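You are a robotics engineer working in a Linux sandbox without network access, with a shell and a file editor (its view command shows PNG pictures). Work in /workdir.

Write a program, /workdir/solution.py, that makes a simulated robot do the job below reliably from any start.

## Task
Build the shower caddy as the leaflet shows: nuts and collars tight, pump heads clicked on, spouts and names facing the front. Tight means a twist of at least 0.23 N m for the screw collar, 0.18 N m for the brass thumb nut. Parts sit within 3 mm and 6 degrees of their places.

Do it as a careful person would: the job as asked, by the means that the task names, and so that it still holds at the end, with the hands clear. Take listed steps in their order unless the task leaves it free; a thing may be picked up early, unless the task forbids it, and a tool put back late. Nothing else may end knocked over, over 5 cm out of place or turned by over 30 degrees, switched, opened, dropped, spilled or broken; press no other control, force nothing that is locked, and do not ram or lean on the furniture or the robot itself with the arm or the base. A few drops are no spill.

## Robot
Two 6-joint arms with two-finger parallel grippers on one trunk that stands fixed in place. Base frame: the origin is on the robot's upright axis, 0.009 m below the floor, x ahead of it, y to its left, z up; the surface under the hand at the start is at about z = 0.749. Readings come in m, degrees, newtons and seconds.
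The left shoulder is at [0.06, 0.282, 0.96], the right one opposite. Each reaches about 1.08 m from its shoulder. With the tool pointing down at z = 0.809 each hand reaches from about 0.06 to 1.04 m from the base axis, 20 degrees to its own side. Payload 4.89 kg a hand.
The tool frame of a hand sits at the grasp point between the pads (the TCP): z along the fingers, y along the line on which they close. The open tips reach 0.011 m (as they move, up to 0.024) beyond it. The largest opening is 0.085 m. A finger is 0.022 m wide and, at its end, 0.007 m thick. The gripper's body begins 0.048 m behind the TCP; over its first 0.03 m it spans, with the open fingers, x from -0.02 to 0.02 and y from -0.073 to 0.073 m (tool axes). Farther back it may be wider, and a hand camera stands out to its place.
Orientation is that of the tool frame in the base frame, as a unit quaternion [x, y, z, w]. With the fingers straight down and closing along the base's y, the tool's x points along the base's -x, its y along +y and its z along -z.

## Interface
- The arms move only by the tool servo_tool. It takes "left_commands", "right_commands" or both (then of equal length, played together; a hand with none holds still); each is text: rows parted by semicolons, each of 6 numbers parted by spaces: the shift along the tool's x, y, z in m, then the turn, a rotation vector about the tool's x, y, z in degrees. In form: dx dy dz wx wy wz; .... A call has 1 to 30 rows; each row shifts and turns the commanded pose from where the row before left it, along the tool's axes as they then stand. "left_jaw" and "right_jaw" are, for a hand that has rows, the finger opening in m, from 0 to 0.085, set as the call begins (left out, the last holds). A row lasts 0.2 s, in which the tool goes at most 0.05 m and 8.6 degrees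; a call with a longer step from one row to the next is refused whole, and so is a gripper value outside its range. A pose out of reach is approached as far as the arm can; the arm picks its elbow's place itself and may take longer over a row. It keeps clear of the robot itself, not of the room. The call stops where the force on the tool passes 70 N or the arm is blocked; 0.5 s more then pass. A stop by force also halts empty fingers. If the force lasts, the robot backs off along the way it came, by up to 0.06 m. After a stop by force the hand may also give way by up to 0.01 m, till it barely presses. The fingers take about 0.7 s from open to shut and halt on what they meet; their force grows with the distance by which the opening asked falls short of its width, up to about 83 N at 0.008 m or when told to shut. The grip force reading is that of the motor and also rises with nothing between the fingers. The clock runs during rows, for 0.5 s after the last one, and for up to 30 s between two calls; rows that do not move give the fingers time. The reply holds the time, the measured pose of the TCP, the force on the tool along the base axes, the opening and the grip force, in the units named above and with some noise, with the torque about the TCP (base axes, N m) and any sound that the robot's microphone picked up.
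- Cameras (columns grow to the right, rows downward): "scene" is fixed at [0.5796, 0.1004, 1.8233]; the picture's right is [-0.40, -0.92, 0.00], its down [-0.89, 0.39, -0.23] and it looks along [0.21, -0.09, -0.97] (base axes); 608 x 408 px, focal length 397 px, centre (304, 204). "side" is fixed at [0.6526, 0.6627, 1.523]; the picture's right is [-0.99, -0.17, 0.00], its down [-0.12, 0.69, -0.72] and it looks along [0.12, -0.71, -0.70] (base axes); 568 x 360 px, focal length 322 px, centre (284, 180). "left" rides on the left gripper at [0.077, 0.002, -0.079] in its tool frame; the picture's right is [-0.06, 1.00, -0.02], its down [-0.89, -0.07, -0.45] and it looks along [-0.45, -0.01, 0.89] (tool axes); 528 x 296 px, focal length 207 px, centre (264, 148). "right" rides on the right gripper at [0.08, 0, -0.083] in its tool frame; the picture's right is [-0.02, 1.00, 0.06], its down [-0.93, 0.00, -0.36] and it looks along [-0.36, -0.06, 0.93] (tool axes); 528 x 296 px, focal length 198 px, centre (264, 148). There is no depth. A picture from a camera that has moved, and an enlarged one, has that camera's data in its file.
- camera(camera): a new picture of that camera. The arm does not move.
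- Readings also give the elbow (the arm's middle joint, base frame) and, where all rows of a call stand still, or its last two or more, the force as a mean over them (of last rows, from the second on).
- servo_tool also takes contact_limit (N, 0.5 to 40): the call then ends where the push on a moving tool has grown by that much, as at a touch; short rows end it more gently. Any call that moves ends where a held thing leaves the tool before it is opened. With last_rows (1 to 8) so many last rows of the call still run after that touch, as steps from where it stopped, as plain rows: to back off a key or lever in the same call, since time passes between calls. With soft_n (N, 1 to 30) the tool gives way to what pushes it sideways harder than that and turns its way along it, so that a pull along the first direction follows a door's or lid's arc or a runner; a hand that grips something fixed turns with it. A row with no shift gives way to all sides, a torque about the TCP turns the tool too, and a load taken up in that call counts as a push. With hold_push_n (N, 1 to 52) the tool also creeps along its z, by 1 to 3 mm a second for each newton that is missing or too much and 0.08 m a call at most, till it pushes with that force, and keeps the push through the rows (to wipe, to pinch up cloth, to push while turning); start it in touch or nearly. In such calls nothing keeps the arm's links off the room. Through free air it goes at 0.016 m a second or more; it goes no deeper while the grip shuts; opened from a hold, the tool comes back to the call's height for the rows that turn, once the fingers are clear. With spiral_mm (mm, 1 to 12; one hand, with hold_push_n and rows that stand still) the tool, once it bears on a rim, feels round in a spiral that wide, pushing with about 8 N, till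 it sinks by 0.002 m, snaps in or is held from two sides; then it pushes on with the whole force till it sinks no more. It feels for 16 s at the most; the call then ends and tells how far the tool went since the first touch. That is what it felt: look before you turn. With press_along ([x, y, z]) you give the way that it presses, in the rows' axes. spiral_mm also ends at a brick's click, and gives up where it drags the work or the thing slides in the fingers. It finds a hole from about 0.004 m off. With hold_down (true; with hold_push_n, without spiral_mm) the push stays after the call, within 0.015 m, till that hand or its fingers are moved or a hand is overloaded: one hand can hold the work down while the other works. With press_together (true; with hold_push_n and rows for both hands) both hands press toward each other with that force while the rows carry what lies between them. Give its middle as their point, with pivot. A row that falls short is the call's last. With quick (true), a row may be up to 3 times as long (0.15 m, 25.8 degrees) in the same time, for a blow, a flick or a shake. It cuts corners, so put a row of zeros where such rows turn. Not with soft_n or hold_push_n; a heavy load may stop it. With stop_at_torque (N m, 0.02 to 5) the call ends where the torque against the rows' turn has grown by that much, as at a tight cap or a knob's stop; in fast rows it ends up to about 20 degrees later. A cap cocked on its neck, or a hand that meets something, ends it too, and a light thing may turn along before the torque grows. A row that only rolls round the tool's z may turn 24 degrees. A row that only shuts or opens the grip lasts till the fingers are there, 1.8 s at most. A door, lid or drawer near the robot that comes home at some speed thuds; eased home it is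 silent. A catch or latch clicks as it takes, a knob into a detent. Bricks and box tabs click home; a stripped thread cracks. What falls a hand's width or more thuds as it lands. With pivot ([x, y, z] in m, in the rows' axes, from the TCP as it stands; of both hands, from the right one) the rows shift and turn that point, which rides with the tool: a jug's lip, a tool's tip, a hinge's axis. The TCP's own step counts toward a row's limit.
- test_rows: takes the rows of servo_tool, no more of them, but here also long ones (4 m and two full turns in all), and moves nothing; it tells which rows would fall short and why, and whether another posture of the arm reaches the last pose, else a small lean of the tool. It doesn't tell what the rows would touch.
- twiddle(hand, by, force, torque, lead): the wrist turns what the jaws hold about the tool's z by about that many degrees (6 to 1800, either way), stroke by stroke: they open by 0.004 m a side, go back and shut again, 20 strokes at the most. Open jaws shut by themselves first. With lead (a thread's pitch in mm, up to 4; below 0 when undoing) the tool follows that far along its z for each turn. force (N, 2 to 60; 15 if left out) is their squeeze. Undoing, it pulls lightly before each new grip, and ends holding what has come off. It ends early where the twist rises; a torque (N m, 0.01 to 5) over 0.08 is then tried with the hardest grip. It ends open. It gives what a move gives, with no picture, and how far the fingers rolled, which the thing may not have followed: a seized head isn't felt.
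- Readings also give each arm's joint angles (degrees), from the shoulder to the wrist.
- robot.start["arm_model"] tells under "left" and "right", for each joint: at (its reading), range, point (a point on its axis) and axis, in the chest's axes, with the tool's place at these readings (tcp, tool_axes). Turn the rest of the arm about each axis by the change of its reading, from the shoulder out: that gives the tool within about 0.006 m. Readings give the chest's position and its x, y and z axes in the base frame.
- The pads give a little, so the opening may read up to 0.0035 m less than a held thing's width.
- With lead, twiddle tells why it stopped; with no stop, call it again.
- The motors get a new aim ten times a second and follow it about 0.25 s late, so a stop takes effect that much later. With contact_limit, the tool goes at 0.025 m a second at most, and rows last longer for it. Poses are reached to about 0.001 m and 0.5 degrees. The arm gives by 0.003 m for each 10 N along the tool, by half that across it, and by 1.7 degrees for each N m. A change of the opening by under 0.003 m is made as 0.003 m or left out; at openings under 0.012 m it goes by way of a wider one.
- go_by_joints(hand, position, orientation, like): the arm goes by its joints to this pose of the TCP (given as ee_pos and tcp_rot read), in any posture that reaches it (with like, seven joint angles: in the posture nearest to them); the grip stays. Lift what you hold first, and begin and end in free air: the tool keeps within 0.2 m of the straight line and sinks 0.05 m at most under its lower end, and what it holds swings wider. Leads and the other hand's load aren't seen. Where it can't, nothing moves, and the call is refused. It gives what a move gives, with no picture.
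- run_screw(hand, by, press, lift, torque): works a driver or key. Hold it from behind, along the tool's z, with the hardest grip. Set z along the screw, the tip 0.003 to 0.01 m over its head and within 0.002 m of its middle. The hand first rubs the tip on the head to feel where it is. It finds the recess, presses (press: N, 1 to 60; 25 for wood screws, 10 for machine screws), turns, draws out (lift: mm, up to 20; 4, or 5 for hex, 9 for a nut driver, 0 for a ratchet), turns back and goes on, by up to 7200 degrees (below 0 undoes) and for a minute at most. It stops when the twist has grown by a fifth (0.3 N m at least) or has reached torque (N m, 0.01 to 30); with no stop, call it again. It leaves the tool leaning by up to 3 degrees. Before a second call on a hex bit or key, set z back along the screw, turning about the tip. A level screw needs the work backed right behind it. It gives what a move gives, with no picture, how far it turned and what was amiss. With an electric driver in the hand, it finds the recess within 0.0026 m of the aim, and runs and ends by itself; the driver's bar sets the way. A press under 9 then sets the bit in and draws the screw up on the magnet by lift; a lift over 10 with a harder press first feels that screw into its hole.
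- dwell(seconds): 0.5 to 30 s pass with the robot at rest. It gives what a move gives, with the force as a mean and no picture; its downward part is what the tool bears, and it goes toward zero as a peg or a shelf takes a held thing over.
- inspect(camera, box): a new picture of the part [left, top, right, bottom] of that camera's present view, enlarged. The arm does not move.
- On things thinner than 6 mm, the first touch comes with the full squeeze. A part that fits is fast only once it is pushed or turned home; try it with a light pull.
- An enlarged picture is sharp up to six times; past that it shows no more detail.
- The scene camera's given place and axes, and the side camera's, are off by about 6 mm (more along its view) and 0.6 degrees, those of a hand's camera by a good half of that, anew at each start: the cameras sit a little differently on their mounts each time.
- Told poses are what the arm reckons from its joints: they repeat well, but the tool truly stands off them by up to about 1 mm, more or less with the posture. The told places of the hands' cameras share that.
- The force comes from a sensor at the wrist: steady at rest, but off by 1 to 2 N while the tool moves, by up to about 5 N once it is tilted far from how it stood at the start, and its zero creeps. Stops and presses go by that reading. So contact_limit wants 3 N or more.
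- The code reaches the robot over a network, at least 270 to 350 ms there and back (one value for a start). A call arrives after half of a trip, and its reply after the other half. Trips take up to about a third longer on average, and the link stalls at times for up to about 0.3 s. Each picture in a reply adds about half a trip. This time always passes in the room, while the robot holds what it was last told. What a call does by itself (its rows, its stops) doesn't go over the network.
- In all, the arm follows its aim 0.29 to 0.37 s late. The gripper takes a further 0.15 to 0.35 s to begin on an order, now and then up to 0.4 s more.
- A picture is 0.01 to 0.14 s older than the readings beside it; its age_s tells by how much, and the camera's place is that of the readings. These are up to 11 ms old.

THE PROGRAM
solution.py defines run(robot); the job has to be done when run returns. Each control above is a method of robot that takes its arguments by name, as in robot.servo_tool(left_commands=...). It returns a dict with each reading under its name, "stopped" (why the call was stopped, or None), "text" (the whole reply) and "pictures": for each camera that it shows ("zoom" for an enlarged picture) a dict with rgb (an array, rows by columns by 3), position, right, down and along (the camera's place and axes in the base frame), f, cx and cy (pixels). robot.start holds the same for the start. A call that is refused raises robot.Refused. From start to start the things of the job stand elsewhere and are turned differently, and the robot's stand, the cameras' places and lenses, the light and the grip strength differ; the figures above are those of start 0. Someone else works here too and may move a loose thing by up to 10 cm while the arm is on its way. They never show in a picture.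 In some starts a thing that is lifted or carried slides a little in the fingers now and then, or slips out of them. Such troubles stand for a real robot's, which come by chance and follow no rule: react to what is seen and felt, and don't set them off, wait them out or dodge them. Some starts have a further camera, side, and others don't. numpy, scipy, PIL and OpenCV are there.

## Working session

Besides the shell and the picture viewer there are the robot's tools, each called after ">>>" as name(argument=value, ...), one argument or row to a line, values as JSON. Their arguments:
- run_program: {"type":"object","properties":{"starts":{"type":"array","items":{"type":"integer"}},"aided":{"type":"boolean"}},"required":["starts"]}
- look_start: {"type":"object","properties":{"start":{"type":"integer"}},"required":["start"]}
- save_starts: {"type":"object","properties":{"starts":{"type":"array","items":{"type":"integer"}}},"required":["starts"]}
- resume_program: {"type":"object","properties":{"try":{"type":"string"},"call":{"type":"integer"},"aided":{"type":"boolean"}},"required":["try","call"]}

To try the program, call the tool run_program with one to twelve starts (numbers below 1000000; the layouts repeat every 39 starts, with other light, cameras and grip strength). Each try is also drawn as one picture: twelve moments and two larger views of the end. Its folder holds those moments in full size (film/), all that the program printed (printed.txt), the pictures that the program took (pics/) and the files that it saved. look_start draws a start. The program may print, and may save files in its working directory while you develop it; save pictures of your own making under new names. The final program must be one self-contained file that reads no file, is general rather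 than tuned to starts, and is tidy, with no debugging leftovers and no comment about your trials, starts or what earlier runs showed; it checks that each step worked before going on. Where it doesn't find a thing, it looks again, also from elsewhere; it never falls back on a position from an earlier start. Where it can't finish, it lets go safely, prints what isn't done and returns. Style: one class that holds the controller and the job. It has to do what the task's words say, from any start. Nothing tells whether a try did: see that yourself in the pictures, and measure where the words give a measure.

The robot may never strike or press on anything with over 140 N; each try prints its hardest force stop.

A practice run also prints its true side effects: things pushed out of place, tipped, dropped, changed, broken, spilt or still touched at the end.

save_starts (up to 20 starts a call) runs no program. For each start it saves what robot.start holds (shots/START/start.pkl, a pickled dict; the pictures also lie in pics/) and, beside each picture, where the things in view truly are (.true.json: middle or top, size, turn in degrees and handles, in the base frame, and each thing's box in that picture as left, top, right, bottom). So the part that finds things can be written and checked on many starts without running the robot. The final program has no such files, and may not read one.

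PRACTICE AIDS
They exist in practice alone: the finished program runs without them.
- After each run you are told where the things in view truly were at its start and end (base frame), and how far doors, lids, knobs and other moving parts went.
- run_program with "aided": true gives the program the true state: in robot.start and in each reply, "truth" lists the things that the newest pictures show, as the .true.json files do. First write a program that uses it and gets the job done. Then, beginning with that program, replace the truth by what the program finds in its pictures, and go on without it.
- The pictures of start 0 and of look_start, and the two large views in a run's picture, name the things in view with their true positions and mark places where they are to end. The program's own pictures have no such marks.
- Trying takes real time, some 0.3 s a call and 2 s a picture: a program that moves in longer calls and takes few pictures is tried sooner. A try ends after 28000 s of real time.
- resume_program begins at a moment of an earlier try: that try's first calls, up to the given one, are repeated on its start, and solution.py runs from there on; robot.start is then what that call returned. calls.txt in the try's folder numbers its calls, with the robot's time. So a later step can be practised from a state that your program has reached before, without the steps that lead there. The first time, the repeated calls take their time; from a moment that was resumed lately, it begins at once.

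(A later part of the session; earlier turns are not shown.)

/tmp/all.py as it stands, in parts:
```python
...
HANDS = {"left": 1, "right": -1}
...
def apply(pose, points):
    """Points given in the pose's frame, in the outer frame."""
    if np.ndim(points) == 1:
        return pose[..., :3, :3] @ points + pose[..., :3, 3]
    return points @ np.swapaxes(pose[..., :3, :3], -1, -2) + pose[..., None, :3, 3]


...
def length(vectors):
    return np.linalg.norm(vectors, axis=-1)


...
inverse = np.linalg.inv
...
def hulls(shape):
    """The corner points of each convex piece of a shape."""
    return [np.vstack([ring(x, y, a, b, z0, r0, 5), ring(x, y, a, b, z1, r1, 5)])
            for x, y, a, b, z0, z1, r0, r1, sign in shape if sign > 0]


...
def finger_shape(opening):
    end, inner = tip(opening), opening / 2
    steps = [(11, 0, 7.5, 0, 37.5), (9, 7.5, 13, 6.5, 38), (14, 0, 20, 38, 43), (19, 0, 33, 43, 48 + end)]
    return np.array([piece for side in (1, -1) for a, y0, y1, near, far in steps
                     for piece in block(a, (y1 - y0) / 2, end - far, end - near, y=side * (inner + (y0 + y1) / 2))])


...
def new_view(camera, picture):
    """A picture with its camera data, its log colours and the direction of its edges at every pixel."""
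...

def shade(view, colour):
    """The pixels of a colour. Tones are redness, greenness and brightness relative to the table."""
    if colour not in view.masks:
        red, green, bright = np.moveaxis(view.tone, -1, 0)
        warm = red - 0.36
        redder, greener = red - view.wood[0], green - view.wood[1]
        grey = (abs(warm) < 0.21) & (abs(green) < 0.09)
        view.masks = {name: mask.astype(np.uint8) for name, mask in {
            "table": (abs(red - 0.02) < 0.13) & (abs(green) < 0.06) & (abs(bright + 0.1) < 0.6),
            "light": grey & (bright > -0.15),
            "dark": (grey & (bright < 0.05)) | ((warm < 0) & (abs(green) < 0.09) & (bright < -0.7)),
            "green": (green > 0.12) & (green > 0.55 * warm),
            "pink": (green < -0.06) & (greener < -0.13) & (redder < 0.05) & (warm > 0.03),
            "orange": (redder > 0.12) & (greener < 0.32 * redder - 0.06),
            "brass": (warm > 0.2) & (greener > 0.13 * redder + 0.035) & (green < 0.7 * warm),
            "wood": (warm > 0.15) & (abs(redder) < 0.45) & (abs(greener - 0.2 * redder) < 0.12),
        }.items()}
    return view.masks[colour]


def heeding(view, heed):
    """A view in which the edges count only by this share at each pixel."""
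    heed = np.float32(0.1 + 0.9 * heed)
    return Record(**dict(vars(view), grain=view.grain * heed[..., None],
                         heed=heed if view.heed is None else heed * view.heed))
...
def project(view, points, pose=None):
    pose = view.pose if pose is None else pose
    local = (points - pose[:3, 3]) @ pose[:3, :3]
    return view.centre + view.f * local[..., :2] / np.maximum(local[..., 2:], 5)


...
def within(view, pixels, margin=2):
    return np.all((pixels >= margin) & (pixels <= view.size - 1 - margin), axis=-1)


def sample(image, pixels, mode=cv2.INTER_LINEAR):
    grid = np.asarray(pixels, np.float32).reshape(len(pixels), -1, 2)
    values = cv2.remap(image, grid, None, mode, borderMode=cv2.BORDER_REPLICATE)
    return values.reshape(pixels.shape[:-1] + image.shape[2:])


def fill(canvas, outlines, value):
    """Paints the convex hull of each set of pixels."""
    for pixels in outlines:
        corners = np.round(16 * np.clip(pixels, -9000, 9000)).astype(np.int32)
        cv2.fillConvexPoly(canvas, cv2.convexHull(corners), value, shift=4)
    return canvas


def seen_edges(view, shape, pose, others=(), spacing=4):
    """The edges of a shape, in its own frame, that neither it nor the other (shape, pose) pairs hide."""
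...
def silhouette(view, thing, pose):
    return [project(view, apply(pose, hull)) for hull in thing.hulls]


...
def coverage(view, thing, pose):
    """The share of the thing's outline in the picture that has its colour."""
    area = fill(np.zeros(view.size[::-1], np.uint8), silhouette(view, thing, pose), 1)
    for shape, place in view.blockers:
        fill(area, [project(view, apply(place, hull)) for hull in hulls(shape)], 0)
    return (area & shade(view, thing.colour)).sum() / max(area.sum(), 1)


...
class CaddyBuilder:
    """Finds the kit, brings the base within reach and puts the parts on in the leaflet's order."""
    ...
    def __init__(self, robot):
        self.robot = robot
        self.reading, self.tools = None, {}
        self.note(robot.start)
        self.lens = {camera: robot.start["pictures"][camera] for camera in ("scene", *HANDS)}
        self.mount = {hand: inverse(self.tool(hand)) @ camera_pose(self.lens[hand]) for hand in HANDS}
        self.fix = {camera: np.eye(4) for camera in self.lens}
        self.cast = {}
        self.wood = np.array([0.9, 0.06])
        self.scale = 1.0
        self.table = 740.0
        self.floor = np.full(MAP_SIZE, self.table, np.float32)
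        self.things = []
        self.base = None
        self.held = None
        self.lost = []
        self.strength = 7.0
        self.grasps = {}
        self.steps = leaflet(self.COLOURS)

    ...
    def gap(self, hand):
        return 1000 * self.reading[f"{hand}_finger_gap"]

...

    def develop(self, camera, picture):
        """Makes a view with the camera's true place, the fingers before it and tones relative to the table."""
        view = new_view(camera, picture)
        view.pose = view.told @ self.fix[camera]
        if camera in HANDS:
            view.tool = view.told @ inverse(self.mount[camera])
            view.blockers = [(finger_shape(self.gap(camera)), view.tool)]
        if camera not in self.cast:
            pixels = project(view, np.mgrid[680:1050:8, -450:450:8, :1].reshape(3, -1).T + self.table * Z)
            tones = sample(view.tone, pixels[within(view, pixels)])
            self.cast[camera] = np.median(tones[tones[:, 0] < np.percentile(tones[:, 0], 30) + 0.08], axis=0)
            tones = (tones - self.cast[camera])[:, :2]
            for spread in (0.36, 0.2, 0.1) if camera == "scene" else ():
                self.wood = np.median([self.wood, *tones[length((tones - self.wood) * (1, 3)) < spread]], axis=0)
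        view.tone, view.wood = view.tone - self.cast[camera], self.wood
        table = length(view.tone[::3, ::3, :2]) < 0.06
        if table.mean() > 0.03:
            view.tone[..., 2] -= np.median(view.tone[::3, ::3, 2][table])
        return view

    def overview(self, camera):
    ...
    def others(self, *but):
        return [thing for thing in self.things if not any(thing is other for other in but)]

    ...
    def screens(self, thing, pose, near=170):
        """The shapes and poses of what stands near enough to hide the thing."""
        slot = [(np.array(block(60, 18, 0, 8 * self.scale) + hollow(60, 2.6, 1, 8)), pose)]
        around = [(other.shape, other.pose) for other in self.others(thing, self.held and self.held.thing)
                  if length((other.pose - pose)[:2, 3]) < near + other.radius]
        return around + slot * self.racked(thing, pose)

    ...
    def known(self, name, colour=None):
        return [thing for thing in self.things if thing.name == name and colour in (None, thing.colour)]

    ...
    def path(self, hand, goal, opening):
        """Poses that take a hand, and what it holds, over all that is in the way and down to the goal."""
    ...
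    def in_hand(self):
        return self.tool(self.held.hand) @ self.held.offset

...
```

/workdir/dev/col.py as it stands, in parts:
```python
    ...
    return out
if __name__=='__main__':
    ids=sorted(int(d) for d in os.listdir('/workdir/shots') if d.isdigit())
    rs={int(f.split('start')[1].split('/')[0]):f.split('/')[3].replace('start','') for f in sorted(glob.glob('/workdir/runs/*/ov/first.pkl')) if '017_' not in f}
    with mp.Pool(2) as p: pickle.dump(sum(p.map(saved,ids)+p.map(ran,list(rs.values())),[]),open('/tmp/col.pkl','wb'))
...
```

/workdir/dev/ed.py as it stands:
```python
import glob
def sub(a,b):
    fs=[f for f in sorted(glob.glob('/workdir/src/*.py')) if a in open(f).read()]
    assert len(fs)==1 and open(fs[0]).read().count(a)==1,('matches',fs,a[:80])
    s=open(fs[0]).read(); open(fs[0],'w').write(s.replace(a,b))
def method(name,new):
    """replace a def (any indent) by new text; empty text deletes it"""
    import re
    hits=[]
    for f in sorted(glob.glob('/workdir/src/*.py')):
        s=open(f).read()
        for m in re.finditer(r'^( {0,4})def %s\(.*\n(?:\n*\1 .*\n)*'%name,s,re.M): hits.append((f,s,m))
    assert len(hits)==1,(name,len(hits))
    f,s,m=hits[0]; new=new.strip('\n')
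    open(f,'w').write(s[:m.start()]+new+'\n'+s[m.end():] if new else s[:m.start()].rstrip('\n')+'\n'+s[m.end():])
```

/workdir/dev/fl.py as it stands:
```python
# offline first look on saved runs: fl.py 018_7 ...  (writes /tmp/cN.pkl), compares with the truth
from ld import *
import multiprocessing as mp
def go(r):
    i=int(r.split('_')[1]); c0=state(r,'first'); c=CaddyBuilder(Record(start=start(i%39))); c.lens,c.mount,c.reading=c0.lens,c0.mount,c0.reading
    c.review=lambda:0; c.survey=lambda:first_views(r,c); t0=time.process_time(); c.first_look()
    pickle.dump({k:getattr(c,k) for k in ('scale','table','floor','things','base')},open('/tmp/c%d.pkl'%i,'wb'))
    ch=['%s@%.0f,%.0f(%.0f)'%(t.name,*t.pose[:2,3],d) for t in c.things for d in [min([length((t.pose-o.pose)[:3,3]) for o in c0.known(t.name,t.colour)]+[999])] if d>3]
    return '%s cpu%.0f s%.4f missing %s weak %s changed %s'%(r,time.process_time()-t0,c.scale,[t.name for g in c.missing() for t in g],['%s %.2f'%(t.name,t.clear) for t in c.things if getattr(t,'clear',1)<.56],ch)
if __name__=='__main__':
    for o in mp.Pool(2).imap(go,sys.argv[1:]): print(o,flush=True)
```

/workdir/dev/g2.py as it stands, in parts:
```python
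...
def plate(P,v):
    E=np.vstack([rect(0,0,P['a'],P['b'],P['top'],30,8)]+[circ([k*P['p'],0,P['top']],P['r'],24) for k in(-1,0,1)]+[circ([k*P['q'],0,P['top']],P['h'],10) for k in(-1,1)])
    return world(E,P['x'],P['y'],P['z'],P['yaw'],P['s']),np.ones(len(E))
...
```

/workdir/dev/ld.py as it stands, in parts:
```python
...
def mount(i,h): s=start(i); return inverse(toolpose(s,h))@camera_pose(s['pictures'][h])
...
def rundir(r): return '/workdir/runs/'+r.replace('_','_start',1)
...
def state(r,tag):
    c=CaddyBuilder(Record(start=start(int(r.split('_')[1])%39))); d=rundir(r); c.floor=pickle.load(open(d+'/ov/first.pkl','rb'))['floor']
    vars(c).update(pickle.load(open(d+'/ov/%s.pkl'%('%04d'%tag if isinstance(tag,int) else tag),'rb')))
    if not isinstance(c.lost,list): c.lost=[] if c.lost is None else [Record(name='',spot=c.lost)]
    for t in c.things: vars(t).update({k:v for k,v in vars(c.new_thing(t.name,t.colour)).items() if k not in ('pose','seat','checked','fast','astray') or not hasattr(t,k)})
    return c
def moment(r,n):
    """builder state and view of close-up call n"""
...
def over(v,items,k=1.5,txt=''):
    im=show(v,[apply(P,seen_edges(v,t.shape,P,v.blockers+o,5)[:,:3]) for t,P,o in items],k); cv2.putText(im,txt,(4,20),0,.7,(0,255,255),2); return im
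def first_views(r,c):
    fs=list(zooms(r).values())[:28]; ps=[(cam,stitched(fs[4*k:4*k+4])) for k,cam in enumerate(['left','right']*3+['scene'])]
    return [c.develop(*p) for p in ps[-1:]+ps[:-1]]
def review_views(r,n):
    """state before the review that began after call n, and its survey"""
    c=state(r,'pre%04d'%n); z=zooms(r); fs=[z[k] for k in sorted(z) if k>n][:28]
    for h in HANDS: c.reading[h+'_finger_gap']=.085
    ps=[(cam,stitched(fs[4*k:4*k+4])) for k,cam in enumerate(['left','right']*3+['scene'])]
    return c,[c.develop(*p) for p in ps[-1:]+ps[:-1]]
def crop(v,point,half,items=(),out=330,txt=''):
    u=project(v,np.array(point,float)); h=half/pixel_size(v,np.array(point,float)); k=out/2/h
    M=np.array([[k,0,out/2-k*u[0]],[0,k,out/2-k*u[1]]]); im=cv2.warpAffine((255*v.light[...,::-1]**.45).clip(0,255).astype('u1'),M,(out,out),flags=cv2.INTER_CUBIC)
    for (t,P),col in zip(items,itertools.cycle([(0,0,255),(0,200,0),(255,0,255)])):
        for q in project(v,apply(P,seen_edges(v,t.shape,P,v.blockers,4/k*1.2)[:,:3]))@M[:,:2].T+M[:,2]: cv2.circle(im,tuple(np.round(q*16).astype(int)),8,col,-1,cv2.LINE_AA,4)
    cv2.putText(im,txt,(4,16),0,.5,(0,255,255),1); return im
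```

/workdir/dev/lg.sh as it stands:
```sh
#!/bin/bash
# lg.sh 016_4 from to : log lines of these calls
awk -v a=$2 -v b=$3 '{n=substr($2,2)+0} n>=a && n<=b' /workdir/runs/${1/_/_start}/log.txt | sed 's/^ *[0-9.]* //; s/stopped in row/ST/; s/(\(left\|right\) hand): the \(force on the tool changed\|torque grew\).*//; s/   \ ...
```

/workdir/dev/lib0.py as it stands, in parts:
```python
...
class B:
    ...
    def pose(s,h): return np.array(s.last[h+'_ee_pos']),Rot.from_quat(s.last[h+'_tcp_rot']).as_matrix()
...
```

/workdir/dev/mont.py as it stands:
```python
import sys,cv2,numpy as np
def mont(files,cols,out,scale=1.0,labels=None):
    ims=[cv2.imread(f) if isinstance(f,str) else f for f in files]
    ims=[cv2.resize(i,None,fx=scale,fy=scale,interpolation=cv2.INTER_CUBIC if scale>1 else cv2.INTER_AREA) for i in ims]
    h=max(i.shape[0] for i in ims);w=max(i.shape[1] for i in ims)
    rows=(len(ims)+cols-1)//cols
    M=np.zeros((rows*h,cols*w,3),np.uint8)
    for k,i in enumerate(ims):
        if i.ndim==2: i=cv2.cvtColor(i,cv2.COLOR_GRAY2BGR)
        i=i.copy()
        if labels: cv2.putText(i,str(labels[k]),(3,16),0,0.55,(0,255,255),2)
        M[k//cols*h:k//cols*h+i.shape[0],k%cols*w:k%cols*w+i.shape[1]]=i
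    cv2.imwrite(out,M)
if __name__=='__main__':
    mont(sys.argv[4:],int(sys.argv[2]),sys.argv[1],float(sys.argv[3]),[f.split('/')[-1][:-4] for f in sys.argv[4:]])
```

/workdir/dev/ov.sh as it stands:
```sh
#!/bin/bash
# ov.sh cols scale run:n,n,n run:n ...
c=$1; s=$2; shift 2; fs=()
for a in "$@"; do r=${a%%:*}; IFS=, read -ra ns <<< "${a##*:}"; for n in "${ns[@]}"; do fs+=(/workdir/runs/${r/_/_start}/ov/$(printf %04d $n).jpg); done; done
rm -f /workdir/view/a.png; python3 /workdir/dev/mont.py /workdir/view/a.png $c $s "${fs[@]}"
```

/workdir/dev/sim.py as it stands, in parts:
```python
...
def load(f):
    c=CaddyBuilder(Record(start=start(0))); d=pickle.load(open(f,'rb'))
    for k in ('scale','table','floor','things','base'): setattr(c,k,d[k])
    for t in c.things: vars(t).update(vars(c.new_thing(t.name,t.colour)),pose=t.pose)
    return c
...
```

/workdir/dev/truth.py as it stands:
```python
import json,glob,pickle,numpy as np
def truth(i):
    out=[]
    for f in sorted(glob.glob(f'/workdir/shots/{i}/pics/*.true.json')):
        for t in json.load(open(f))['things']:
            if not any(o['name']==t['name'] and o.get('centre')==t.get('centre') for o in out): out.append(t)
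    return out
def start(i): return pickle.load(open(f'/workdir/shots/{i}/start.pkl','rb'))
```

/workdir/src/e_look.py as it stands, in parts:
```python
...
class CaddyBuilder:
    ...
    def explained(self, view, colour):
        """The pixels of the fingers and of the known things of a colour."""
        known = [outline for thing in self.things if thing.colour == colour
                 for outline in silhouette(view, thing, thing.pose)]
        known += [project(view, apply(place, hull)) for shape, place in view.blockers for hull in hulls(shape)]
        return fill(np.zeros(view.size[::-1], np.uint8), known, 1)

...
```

View /workdir/view/a.png

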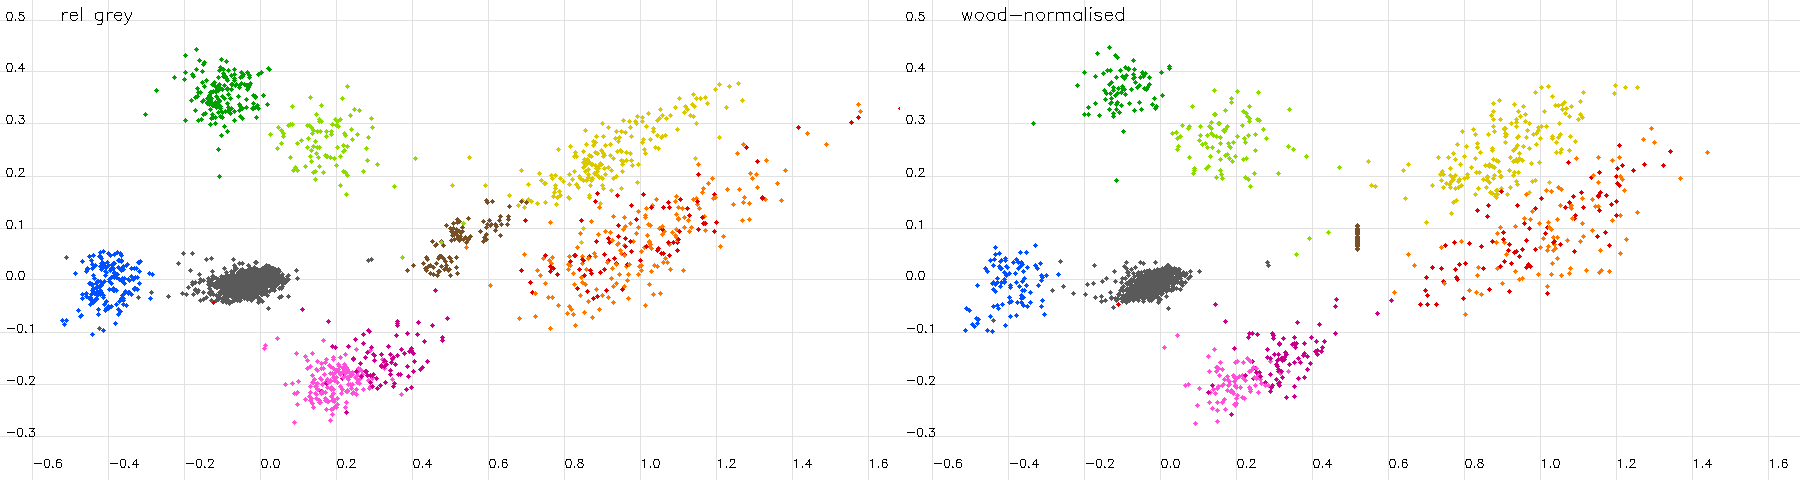

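```bash
cd /workdir/dev && cat > conf.py <<'EOF'
# mask confusion on the surveys of real runs
from ld import *
import multiprocessing as mp, collections
CL=['table','light','dark','green','pink','orange','brass','wood']
def ran(r):
    c=state(r,'first'); out=[]; c0=CaddyBuilder(Record(start=start(0))); c.cast={}; c.wood=c0.wood
    for h in HANDS: c.reading[h+'_finger_gap']=.085
    for v in first_views(r,c)[:3]:
        for t in c.things:
            if t.pose[0,3]>1065: continue
            m=fill(np.zeros(v.size[::-1],'u1'),silhouette(v,t,t.pose),1)
            for o in c.others(t): fill(m,silhouette(v,o,o.pose),0) if not (t.name=='pump' and o.name=='rack') else 0
            if t.name=='pump': m&=fill(np.zeros_like(m),[project(v,apply(t.pose,t.corners[t.corners[:,2]>102*c.scale]))],1)
            if t.name=='name': m&=fill(np.zeros_like(m),[project(v,apply(t.pose,np.maximum(t.corners,(-99,-99,9))))],1)
            for sh,pl in v.blockers: fill(m,[project(v,apply(pl,h)) for h in hulls(sh)],0)
            m=cv2.erode(m,np.ones((3,3) if t.name in('name','nut','pump') else (5,5)))>0
            if m.sum()>20: out.append((r+v.camera[0],t.name+(t.colour if t.name in('bottle','name') else ''),t.colour,[shade(v,k)[m].mean() for k in CL],np.median(v.tone[m],0)))
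    return out
if __name__=='__main__':
    rs={int(f.split('start')[1].split('/')[0]):f.split('/')[3].replace('start','') for f in sorted(glob.glob('/workdir/runs/*/ov/first.pkl')) if '017_' not in f}
    with mp.Pool(2) as p: D=sum(p.map(ran,list(rs.values())),[])
    for n in sorted({d[1] for d in D}):
        l=[d for d in D if d[1]==n]; A=np.array([d[3] for d in l]); k=CL.index(l[0][2]); o=np.argsort(A[:,k])[:3]
        print('%-13s own mean %.2f worst %s | '%(n,A[:,k].mean(),' '.join('%s:%.2f'%(l[i][0],A[i,k]) for i in o))+' '.join('%s %.2f/%.2f'%(CL[j],A[:,j].mean(),np.percentile(A[:,j],97)) for j in range(8) if j!=k and np.percentile(A[:,j],97)>.05))
    B=np.array([d[4] for d in D if d[1]=='base']); print('base tone',B.mean(0),B.std(0),B.min(0),B.max(0))
EOF
python3 conf.py; cat > p15.py <<'EOF'
from ed import *
method('shade','''def shade(view, colour):
    """The pixels of a colour. Tones are redness and greenness relative to grey, brightness relative to the table."""
    if colour not in view.masks:
        red, green, bright = np.moveaxis(view.tone, -1, 0)
        redder, yellower = red - view.wood[0], green - 0.38 * (red - 0.5)
        grey = (red > 0.58 * view.blue[0]) & (red < 0.19) & (abs(green) < 0.085)
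        view.masks = {name: mask.astype(np.uint8) for name, mask in {
            "table": (abs(red - view.blue[0] - 0.02) < 0.13) & (abs(green - view.blue[1]) < 0.06) & (abs(bright + 0.1) < 0.6),
            "light": grey & (bright > -0.15),
            "dark": (grey & (bright < 0.05)) | ((red < 0) & (abs(green) < 0.09) & (bright < -0.7)),
            "green": (green > 0.11) & (green > 0.55 * red),
            "pink": (green < -0.06) & (red > 0) & (redder < 0.08),
            "orange": (redder > 0.1) & (yellower < 0),
            "brass": (red > 0.2) & (green > 0.13 * redder + view.wood[1] + 0.035) & (yellower > -0.04) & (green < 0.7 * red),
            "wood": (red > 0.13) & (abs(redder) < 0.45) & (abs(green - view.wood[1] - 0.2 * redder) < 0.12),
        }.items()}
    return view.masks[colour]


def commonest(tones, guess):
    """The middle of the cluster of tones that lies nearest to a guess."""
    for spread in (0.3, 0.2, 0.1):
        guess = np.median([guess, *tones[length((tones - guess) * (1.3, 2)) < spread]], axis=0)
    return guess''')
method('develop','''    def develop(self, camera, picture):
        """Makes a view with the camera's true place, the fingers before it and the camera's colour cast taken out."""
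        view = new_view(camera, picture)
        view.pose = view.told @ self.fix[camera]
        if camera in HANDS:
            view.tool = view.told @ inverse(self.mount[camera])
            view.blockers = [(finger_shape(self.gap(camera)), view.tool)]
        if camera not in self.cast:
            pixels = project(view, np.mgrid[680:1050:8, -450:450:8, :1].reshape(3, -1).T + self.table * Z)
            tones = sample(view.tone, pixels[within(view, pixels)])
            blue = np.median(tones[tones[:, 0] < np.percentile(tones[:, 0], 30) + 0.08], axis=0)
            grey = commonest(tones[tones[:, 2] > blue[2], :2], blue[:2] + (0.39, 0))
            self.cast[camera] = Record(grey=np.float32((*grey, blue[2])), blue=blue[:2] - grey)
            if camera == "scene":
                self.wood = commonest(tones[:, :2] - grey, (0.54, 0.08))
        view.tone, view.blue, view.wood = view.tone - self.cast[camera].grey, self.cast[camera].blue, self.wood
        table = length(view.tone[::3, ::3, :2] - view.blue) < 0.06
        if table.mean() > 0.03:
            view.tone[..., 2] -= np.median(view.tone[::3, ::3, 2][table])
        return view''')
sub('''        self.cast = {}
        self.wood = np.array([0.9, 0.06])
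''','''        self.cast, self.wood = {}, None
''')
EOF
python3 p15.py; python3 - <<'EOF'
import re
s=open('/workdir/dev/ld.py').read()
s=s.replace("""    return c
def moment""","""    if not isinstance(c.cast['scene'],Record):
        f=d+'/ov/cast.pkl'
        if not os.path.exists(f): c.cast={}; first_views(r,c); pickle.dump((c.cast,c.wood),open(f,'wb'))
        c.cast,c.wood=pickle.load(open(f,'rb'))
    return c
def moment""")
open('/workdir/dev/ld.py','w').write(s)
EOF
echo NEW; python3 conf.py
```

```text
base          own mean 0.92 worst 025_48l:0.10 025_48r:0.24 023_15l:0.57 | dark 0.17/0.58 wood 0.02/0.09
bottlegreen   own mean 0.96 worst 024_27r:0.66 020_9s:0.89 024_20r:0.90 | light 0.02/0.06
bottleorange  own mean 0.83 worst 021_33s:0.48 023_16l:0.49 023_16s:0.51 | pink 0.03/0.12 brass 0.11/0.50 wood 0.21/0.62
bottlepink    own mean 0.94 worst 019_12l:0.54 023_15s:0.66 019_12s:0.67 | light 0.06/0.34 wood 0.02/0.09
collar        own mean 0.96 worst 020_9s:0.58 018_5r:0.60 020_9s:0.65 | table 0.02/0.17 light 0.03/0.34 pink 0.01/0.08
head          own mean 0.98 worst 023_15l:0.48 018_5r:0.64 018_5l:0.65 | light 0.05/0.83
namegreen     own mean 0.91 worst 014_6l:0.55 020_8r:0.62 019_13s:0.64 | brass 0.12/0.42 wood 0.05/0.29
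nameorange    own mean 0.93 worst 014_6s:0.00 018_7s:0.60 023_19l:0.62 | pink 0.01/0.06 brass 0.09/0.92 wood 0.25/0.97
namepink      own mean 0.89 worst 014_6s:0.00 023_15s:0.04 013_3s:0.41 | light 0.02/0.24 wood 0.07/0.69
nut           own mean 0.90 worst 025_47s:0.16 025_47l:0.17 020_8l:0.27 | dark 0.01/0.05 orange 0.02/0.17 wood 0.52/0.99
plate         own mean 0.85 worst 014_6s:0.05 025_48l:0.23 023_15r:0.83 | table 0.02/0.07 dark 0.07/0.11 wood 0.08/0.22
pump          own mean 0.97 worst 023_15s:0.00 025_48r:0.12 025_48s:0.13 | dark 0.01/0.06 wood 0.03/0.15
rack          own mean 1.00 worst 025_48s:0.92 020_9l:0.95 025_48l:0.95 | brass 0.04/0.69
tray          own mean 0.98 worst 023_15s:0.52 023_15l:0.64 023_15r:0.78 | dark 0.01/0.06
base tone [0.4  0.01 0.28] [0.04 0.04 0.15] [ 0.28 -0.05 -0.06] [0.52 0.11 0.58]
NEW
base          own mean 0.94 worst 019_13l:0.68 019_14l:0.71 025_49l:0.75 | dark 0.17/0.58
bottlegreen   own mean 0.97 worst 024_27r:0.83 024_20r:0.91 020_9s:0.91 | 
bottleorange  own mean 0.85 worst 021_23s:0.52 021_33s:0.52 023_15s:0.52 | pink 0.05/0.17 brass 0.02/0.14 wood 0.21/0.65
bottlepink    own mean 0.96 worst 019_12s:0.57 019_12l:0.60 023_15s:0.78 | light 0.04/0.18 wood 0.01/0.08
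collar        own mean 0.97 worst 020_9s:0.57 020_9s:0.64 021_21s:0.81 | table 0.02/0.17 light 0.03/0.34
head          own mean 0.99 worst 020_9s:0.65 020_9s:0.65 020_9l:0.84 | light 0.05/0.83
namegreen     own mean 0.94 worst 014_6l:0.61 023_19s:0.65 019_13s:0.66 | brass 0.08/0.32 wood 0.05/0.29
nameorange    own mean 0.94 worst 014_6s:0.00 023_19l:0.43 023_19r:0.46 | brass 0.02/0.09 wood 0.27/0.97
namepink      own mean 0.96 worst 014_6s:0.47 018_7s:0.67 014_6r:0.67 | wood 0.07/0.56
nut           own mean 0.89 worst 025_47l:0.15 025_47s:0.17 020_8l:0.25 | orange 0.04/0.44 wood 0.55/0.99
plate         own mean 0.86 worst 014_6s:0.11 019_14l:0.85 020_9s:0.85 | table 0.02/0.07 dark 0.06/0.11 wood 0.06/0.10
pump          own mean 0.99 worst 023_15s:0.77 020_9l:0.83 018_4l:0.85 | wood 0.02/0.08
rack          own mean 1.00 worst 025_48s:0.92 025_48l:0.94 020_9l:0.94 | orange 0.01/0.08
tray          own mean 0.99 worst 023_15s:0.77 013_3s:0.93 014_6s:0.94 | dark 0.01/0.06
base tone [0.   0.   0.28] [0.01 0.   0.15] [-0.01 -0.   -0.06] [0.05 0.01 0.58]
```

```bash
cd /workdir/dev && cat > t1.py <<'EOF'
from ld import *
ims=[]
for r in ('025_47','020_8','023_19'):
    c=state(r,'first'); V=first_views(r,c); print(r,c.wood)
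    for t in (c.known('nut') if r!='023_19' else c.known('name','orange')):
        for v in V[:2]:
            m=cv2.erode(fill(np.zeros(v.size[::-1],'u1'),silhouette(v,t,t.pose),1),np.ones((3,3)))>0
            if m.any(): print(t.pose[:2,3],v.camera,np.percentile(v.tone[m][:,:2],[25,50,75],axis=0).T.ravel(),'%.2f'%coverage(v,t,t.pose)); ims.append(crop(v,t.pose[:3,3],45,[],out=170))
mont(ims,10,'../view/a.png',1)
EOF
python3 t1.py
```

```text
025_47 [0.55 0.1 ]
[ 650.76 -332.42] scene [0.72 0.88 0.95 0.15 0.2  0.23] 0.58
[ 650.76 -332.42] left [0.58 0.78 0.94 0.15 0.2  0.22] 0.67
[928.36 279.61] scene [0.65 0.9  1.02 0.1  0.15 0.17] 0.13
[928.36 279.61] left [0.57 0.86 1.01 0.07 0.1  0.12] 0.12
020_8 [0.44 0.03]
[ 653.13 -331.04] scene [0.73 0.82 0.88 0.16 0.18 0.2 ] 0.89
[ 653.13 -331.04] left [0.54 0.74 0.9  0.15 0.19 0.21] 0.85
[928.96 279.98] scene [0.67 0.82 0.9  0.11 0.16 0.18] 0.71
[928.96 279.98] left [0.59 0.85 0.98 0.05 0.07 0.1 ] 0.20
023_19 [0.59 0.14]
[ 720.9 -244.6] scene [0.85 0.94 0.99 0.14 0.16 0.17] 0.51
[ 720.9 -244.6] left [0.67 0.89 0.99 0.12 0.15 0.18] 0.41
```

View /workdir/view/a.png

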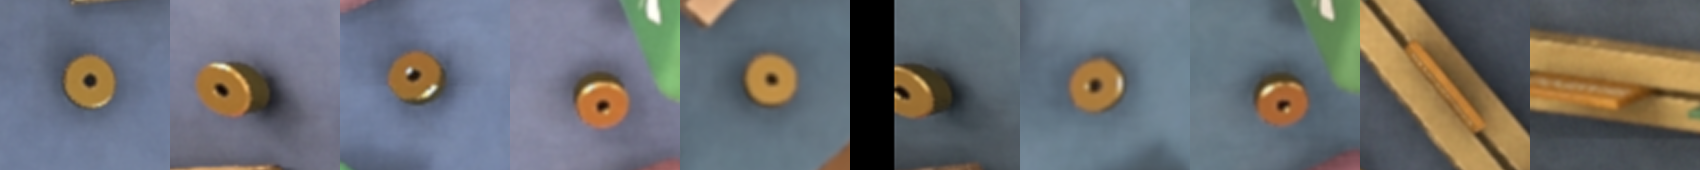

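```bash
cd /workdir/dev && cat > p16.py <<'EOF'
from ed import *
method('shade','''def shade(view, colour):
    """The pixels of a colour. Tones are redness and greenness relative to grey, brightness relative to the table."""
    if colour not in view.masks:
        red, green, bright = np.moveaxis(view.tone, -1, 0)
        redder, greener = red - view.wood[0], green - view.wood[1]
        grey = (red > 0.58 * view.blue[0]) & (red < 0.19) & (abs(green) < 0.085)
        blue = (abs(red - view.blue[0] - 0.02) < 0.13) & (abs(green - view.blue[1]) < 0.06)
        orange = (redder > 0.1) & (green < 0.38 * red - 0.17)
        view.masks = {name: mask.astype(np.uint8) for name, mask in {
            "table": blue & (abs(bright + 0.1) < 0.6),
            "light": grey & (bright > -0.15),
            "dark": (grey & (bright < 0.05)) | ((red < 0) & (abs(green) < 0.09) & (bright < -0.7)),
            "green": (green > 0.11) & (green > 0.55 * red),
            "pink": (green < -0.06) & (red > 0) & (redder < 0.08),
            "orange": orange,
            "brass": orange | ((red > 0.2) & (greener > 0.035 - 0.13 * abs(redder)) & (green < 0.7 * red)),
            "wood": (red > 0.13) & (abs(redder) < 0.45) & (abs(greener - 0.2 * redder) < 0.12),
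        }.items()}
    return view.masks[colour]''')
sub('''        """The pixels of the fingers and of the known things of a colour."""
        known = [outline for thing in self.things if thing.colour == colour
''','''        """The pixels of the fingers and of the known things that show in a colour."""
        alike = ("brass", "orange") if colour == "brass" else (colour,)
        known = [outline for thing in self.things if thing.colour in alike
''')
EOF
python3 p16.py; python3 conf.py | grep -E "nut|orange|rack|tone"; time python3 fl.py 025_48 025_47 025_49 025_69 025_18 025_24 025_29 025_36 020_8 020_9 023_19 023_15
```

```text
bottleorange  own mean 0.85 worst 021_33s:0.52 023_15s:0.56 021_23s:0.56 | pink 0.05/0.17 brass 0.86/0.97 wood 0.21/0.65
nameorange    own mean 0.95 worst 014_6s:0.13 023_19l:0.57 023_19r:0.65 | brass 0.96/1.00 wood 0.27/0.97
nut           own mean 0.94 worst 020_9s:0.59 023_16s:0.74 023_16l:0.79 | orange 0.07/0.62 wood 0.55/0.99
rack          own mean 1.00 worst 025_48s:0.92 025_48l:0.94 020_9l:0.94 | orange 0.02/0.12 brass 0.07/0.73
base tone [0.   0.   0.28] [0.01 0.   0.15] [-0.01 -0.   -0.06] [0.05 0.01 0.58]
025_48 cpu22 s0.9970 missing [] weak [] changed ['tray@645,-82(466)', 'pump@895,-309(113)', 'pump@831,-398(3)', 'pump@865,-353(60)']
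025_47 cpu22 s1.0685 missing [] weak [] changed []
025_49 cpu24 s0.9369 missing [] weak [] changed []
025_69 cpu25 s1.0264 missing [] weak [] changed []
025_18 cpu20 s0.9265 missing [] weak [] changed []
025_24 cpu25 s1.0219 missing [] weak [] changed []
025_29 cpu24 s0.9673 missing [] weak [] changed []
025_36 cpu28 s0.9601 missing [] weak [] changed []
020_8 cpu20 s1.0665 missing [] weak [] changed ['name@724,-527(8)']
020_9 cpu48 s0.9954 missing [] weak [] changed ['rack@859,-350(4)']
023_19 cpu25 s1.0716 missing [] weak [] changed ['name@718,-247(4)', 'nut@771,262(155)']
023_15 cpu20 s0.9689 missing [] weak [] changed ['rack@884,-341(999)', 'pump@909,-390(4)', 'pump@884,-342(51)']
real	2m35.701s
user	5m1.481s
sys	0m1.122s
```

```bash
cd /workdir/dev && cat > t1.py <<'EOF'
from ld import *
ims=[]
for r,ns,name in (('025_24',(213,215),'base'),):
    for n in ns:
        c,v=moment(r,n); t=c.base; v.blockers.append((c.held.thing.shape,c.in_hand())); ims.append(over(v,[(t,t.pose,c.screens(t,t.pose))],1.5,str(n)))
for n in (143,145): ims.append(cv2.imread(rundir('025_69')+'/ov/%04d.jpg'%n))
mont(ims,2,'../view/a.png',1)
EOF
python3 t1.py; grep -v '   \. ' ../runs/025_start24/log.txt | cut -c1-170 | grep -E "fit base|FOLLOW|!!!"
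```

```text
  74.0 #40 !!! insert RuntimeError('the tray has slipped out of the fingers')
 104.3 #74 FOLLOW [-0.1  0.2 -0. ] [-0. -0. -0.]
 144.8 #89 fit base light 0.78 [903.3 -27.5 743.4] h-78.9 t0.1 moved [-0.  -0.5  2.3] [-0.   0.   0.1] [89, 87]
 186.4 #109 fit base light 0.77 [902.9 -25.7 744.5] h-79.0 t0.1 moved [-0.4  1.8  1.2] [ 0.   0.  -0.1] [109, 107]
 218.3 #127 fit base light 0.65 [903.2 -25.5 744.2] h-79.1 t0.1 moved [ 0.3  0.2 -0.4] [ 0.   0.  -0.1] [127, 125]
 249.6 #145 fit base light 0.78 [904.3 -25.1 744. ] h-79.2 t0.0 moved [ 1.1  0.5 -0.2] [ 0.  -0.  -0.1] [145, 143]
 281.3 #164 !!! fit RuntimeError('the base is not where it should be')
 281.3 #164 fit base light -0.14 [904.3 -25.1 744. ] h-79.2 t0.0 moved [0. 0. 0.] [0. 0. 0.] [164, 162]
 324.8 #204 FOLLOW [-2.1 -2.  -0.3] [-0.  -0.   0.1]
 355.6 #215 !!! fit RuntimeError('the base is not where it should be')
 355.6 #215 fit base light -0.23 [902.2 -27.1 743.7] h-79.1 t0.0 moved [0. 0. 0.] [0. 0. 0.] [215, 213]
 399.8 #255 FOLLOW [ 0.1 -0.1 -0.3] [ 0.  -0.  -0.1]
 430.0 #266 !!! fit RuntimeError('the base is not where it should be')
 430.0 #266 fit base light 0.05 [902.2 -27.2 743.4] h-79.2 t0.0 moved [0. 0. 0.] [0. 0. 0.] [266, 264]
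```

View /workdir/view/a.png

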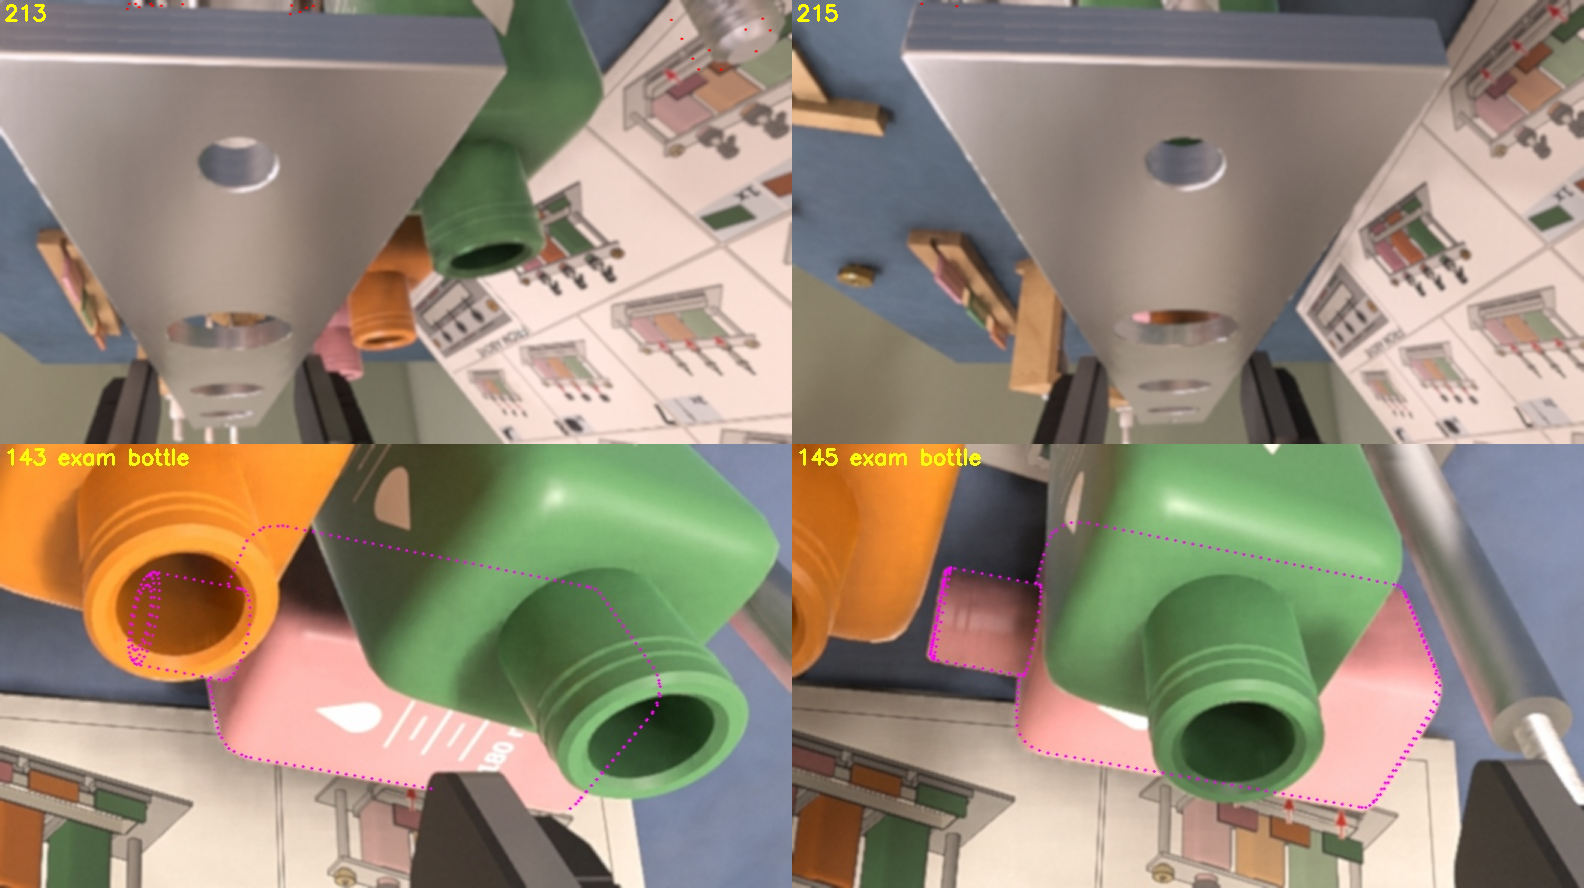

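```bash
cd /workdir/dev; cat > t1.py <<'EOF'
from ld import *
for d in sorted(glob.glob('/workdir/runs/0[12]*/ov/first.pkl')):
    r=d.split('/')[3].replace('start','')
    if r<'018': continue
    L=open(rundir(r)+'/log.txt').read()
    m=re.search(r'HOVER plate.*? (left|right) tilt (\S+).*?at (\[.*?\])(.*?)(SEEK \w+.*?\n|!!!)',L,re.S)
    if not m: continue
    f=re.search(r'fit base light (\S+) .*moved (\[.*?\]).*\[(\d+)(?:, (\d+))?\]\n',L[m.start(4):])
    ns=[int(x) for x in f.groups()[2:] if x]; cnt=[]
    for n in ns:
        c,v=moment(r,n)
        if not c.held: continue
        t=c.base; cnt.append(len(seen_edges(v,t.shape,t.pose,v.blockers+[(c.held.thing.shape,c.in_hand())]+c.screens(t,t.pose))))
    print(r,m[1],m[2],m[3],'clear',f[1],f[2],cnt,'feels',m[4].count('feel ')-1,m[5].strip())
EOF
python3 t1.py
```

```text
018_1 left -25 [0.  0.  3.5] clear 0.62 [ 0.   0.  -0.2] [382, 322] feels 1 SEEK True [ 0.   0.8 -0.3] [0. 0. 0.]
018_4 right 0 [0.  0.  3.5] clear 0.72 [ 0.3 -0.1  0.2] [554, 410] feels 1 SEEK True [ 0.6 -0.4  0.1] [-0.1  0.1  0.2]
018_5 left -5 [0.  0.  3.8] clear 0.71 [ 0.1 -0.3  0.5] [560, 320] feels 1 SEEK True [ 0.3  0.5 -0.8] [ 0.1 -0.  -0. ]
018_7 right -30 [0.  0.  3.3] clear 0.66 [-0.5 -0.5 -0.8] [362, 364] feels 1 SEEK True [-0.6 -0.1 -0.9] [-0.3  0.3  0.2]
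019_11 left -30 [0.  0.  3.8] clear 0.69 [-0.2  0.5  1.1] [222, 404] feels 1 SEEK True [ 0.6  0.4 -0.9] [ 0.2 -0.2 -0.1]
019_12 right -5 [0.  0.  3.5] clear 0.73 [-0.9 -0.6 -0.4] [444, 144] feels 1 SEEK True [ 0.5 -0.1  0.3] [-0.  -0.1 -0.2]
019_13 left -5 [0.  0.  3.3] clear 0.77 [-0.6 -0.3  0.3] [453, 184] feels 1 SEEK True [-0.4 -0.2 -0.4] [-0.   0.3  0.1]
019_14 right -35 [-35.4   0.    3.5] clear 0.80 [ 0.1 -0.8 -0.1] [377, 3] feels 6 SEEK True [ 0.8  1.2 -0.3] [ 0.1 -0.1 -0.2]
021_21 left 0 [0.  0.  3.2] clear 0.71 [-0.4 -0.4  0.2] [403, 322] feels 1 SEEK True [-0. -0.  0.] [-0.  -0.  -0.1]
021_23 right 45 [-37.1   0.    3.7] clear 0.75 [-0.9  0.2  0.2] [402, 235] feels 1 SEEK True [ 0.   0.3 -0.7] [0.2 0.2 0. ]
021_25 right -20 [-65.2   0.    3.3] clear 0.67 [ 1.5 -0.6 -1.5] [553, 334] feels 1 SEEK True [0.2 0.2 0.2] [-0.1 -0.2 -0.2]
021_33 left 0 [0.  0.  3.3] clear 0.77 [ 4.  -0.3  0.5] [468, 197] feels 1 SEEK True [ 0.3 -0.3 -0.9] [ 0.1  0.  -0.1]Traceback (most recent call last):
  File "/workdir/dev/t1.py", line 9, in <module>
    ns=[int(x) for x in f.groups()[2:] if x]; cnt=[]
                        ^^^^^^^^
AttributeError: 'NoneType' object has no attribute 'groups'
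```

```bash
cd /workdir/dev && ./ov.sh 2 1 025_18:140,142,144,146; ./lg.sh 025_24 38 41 200;  ./lg.sh 025_69 108 110 200; grep -h "left the tool" ../runs/0[12]*/log.txt -H | cut -c9-150
```

```text
#38 r 5 conta=6 [685.6 24.3 779. ] F [-1.2 1. -0.5] T -0.15 -0.19 0.01 gap 51.3 0 e73 s-68
#38 feel False [0.2 0.1 -0.3]
#39 r 1 right=0.0323 [685.6 24.4 779.3] F [-0.7 0.1 -0.1] T -0.04 -0.14 0.01 gap 36.7 31 e73 s-68
#40 r 9 [819.2 -43.5 801.3] F [-0.6 0.2 -0.6] T -0.02 -0.1 0.01 gap 31.7 0 e50 s-84 ST 9 (right hand): the held thing left the tool; the commanded pose is now the measured one
#40 !!! insert RuntimeError('the tray has slipped out of the fingers')
#41 r 1 right=0.0407 [819. -43.7 801.1] F [-0.7 0.6 -0.4] T -0.07 -0.12 0.03 gap 40.5 0 e50 s-84
#108 l 1 left_=0.0192 [1049.6 134.1 861.5] F [-0.7 -0.5 0.5] T 0.0 0.01 0.03 gap 22.7 30 e39 s-11
#109 l 21 [943.3 -88.2 1010.1] F [-0.1 -0.3 -1.5] T -0.09 -0.04 -0.06 gap 19.2 0 e37 s-16 heard: thud ST 13 (left hand): the held thing left the tool; the commanded pose is now the measured one
#109 !!! insert RuntimeError('the bottle has slipped out of the fingers')
#110 l 16 left_=0.085 right=0.085 [660.5 169.9 1080.6] F [1.1 0.1 -0.4] T -0.02 0.14 0.01 gap 84.8 0 e67 s10
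014_start6/log.txt: 211.7 #103   . r 12 [909.3 -43.7 911.3] F [ 0.4  0.4 -1.2] T -0.04 0.06 0.01 gap 33.9 0 e30 s-79 stopped in row 12 (right 
014_start6/log.txt: 211.7 #103 !!! insert RuntimeError('stopped in row 12 (right hand): the held thing left the tool; the commanded pose is no
021_start25/log.txt:  70.9 #40   . r 23 [733.8 -41.2 801.1] F [-0.7 -0.1  0.2] T 0.01 -0.09 0.01 gap 28.8 0 e71 s-50 stopped in row 8 (right h
021_start25/log.txt: 527.7 #259   . l 12 [729.2 292.3 871.2] F [ 0.2 -0.1 -0.6] T 0.03 0.02 -0.01 gap 12.0 0 e88 s3 heard: thud stopped in row
023_start19/log.txt:  68.6 #39   . l 1 left_=0.0341 [638.3 -11.6 789.2] F [ 1.  -0.4  0.1] T 0.05 0.13 -0.02 gap 32.5 0 e86 s-67 stopped in ro
023_start19/log.txt:  68.6 #39 !!! take RuntimeError('stopped in row 1 (left hand): the held thing left the tool; the commanded pose is now th
023_start19/log.txt: 436.1 #266   . l 15 conta=8 [900.   26.7 906.8] F [ 1.  -0.6 -0.6] T -0.01 0.11 -0.08 gap 39.6 0 e32 s102 stopped in row 
025_start18/log.txt: 109.8 #56   . l 11 [761.1  69.8 810.7] F [-0.4 -0.3  0.3] T 0.03 -0.06 0.01 gap 29.7 0 e68 s-66 stopped in row 9 (left ha
025_start18/log.txt: 178.3 #104   . l 4 [821.9  75.2 800.7] F [-0.6 -0.1  0. ] T 0.0 -0.08 0.01 gap 27.6 0 e53 s-68 stopped in row 4 (left han
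025_start24/log.txt:  74.0 #40   . r 9 [819.2 -43.5 801.3] F [-0.6  0.2 -0.6] T -0.02 -0.1 0.01 gap 31.7 0 e50 s-84 stopped in row 9 (right ha
025_start69/log.txt: 213.5 #109   . l 21 [ 943.3  -88.2 1010.1] F [-0.1 -0.3 -1.5] T -0.09 -0.04 -0.06 gap 19.2 0 e37 s-16 heard: thud stopped
```

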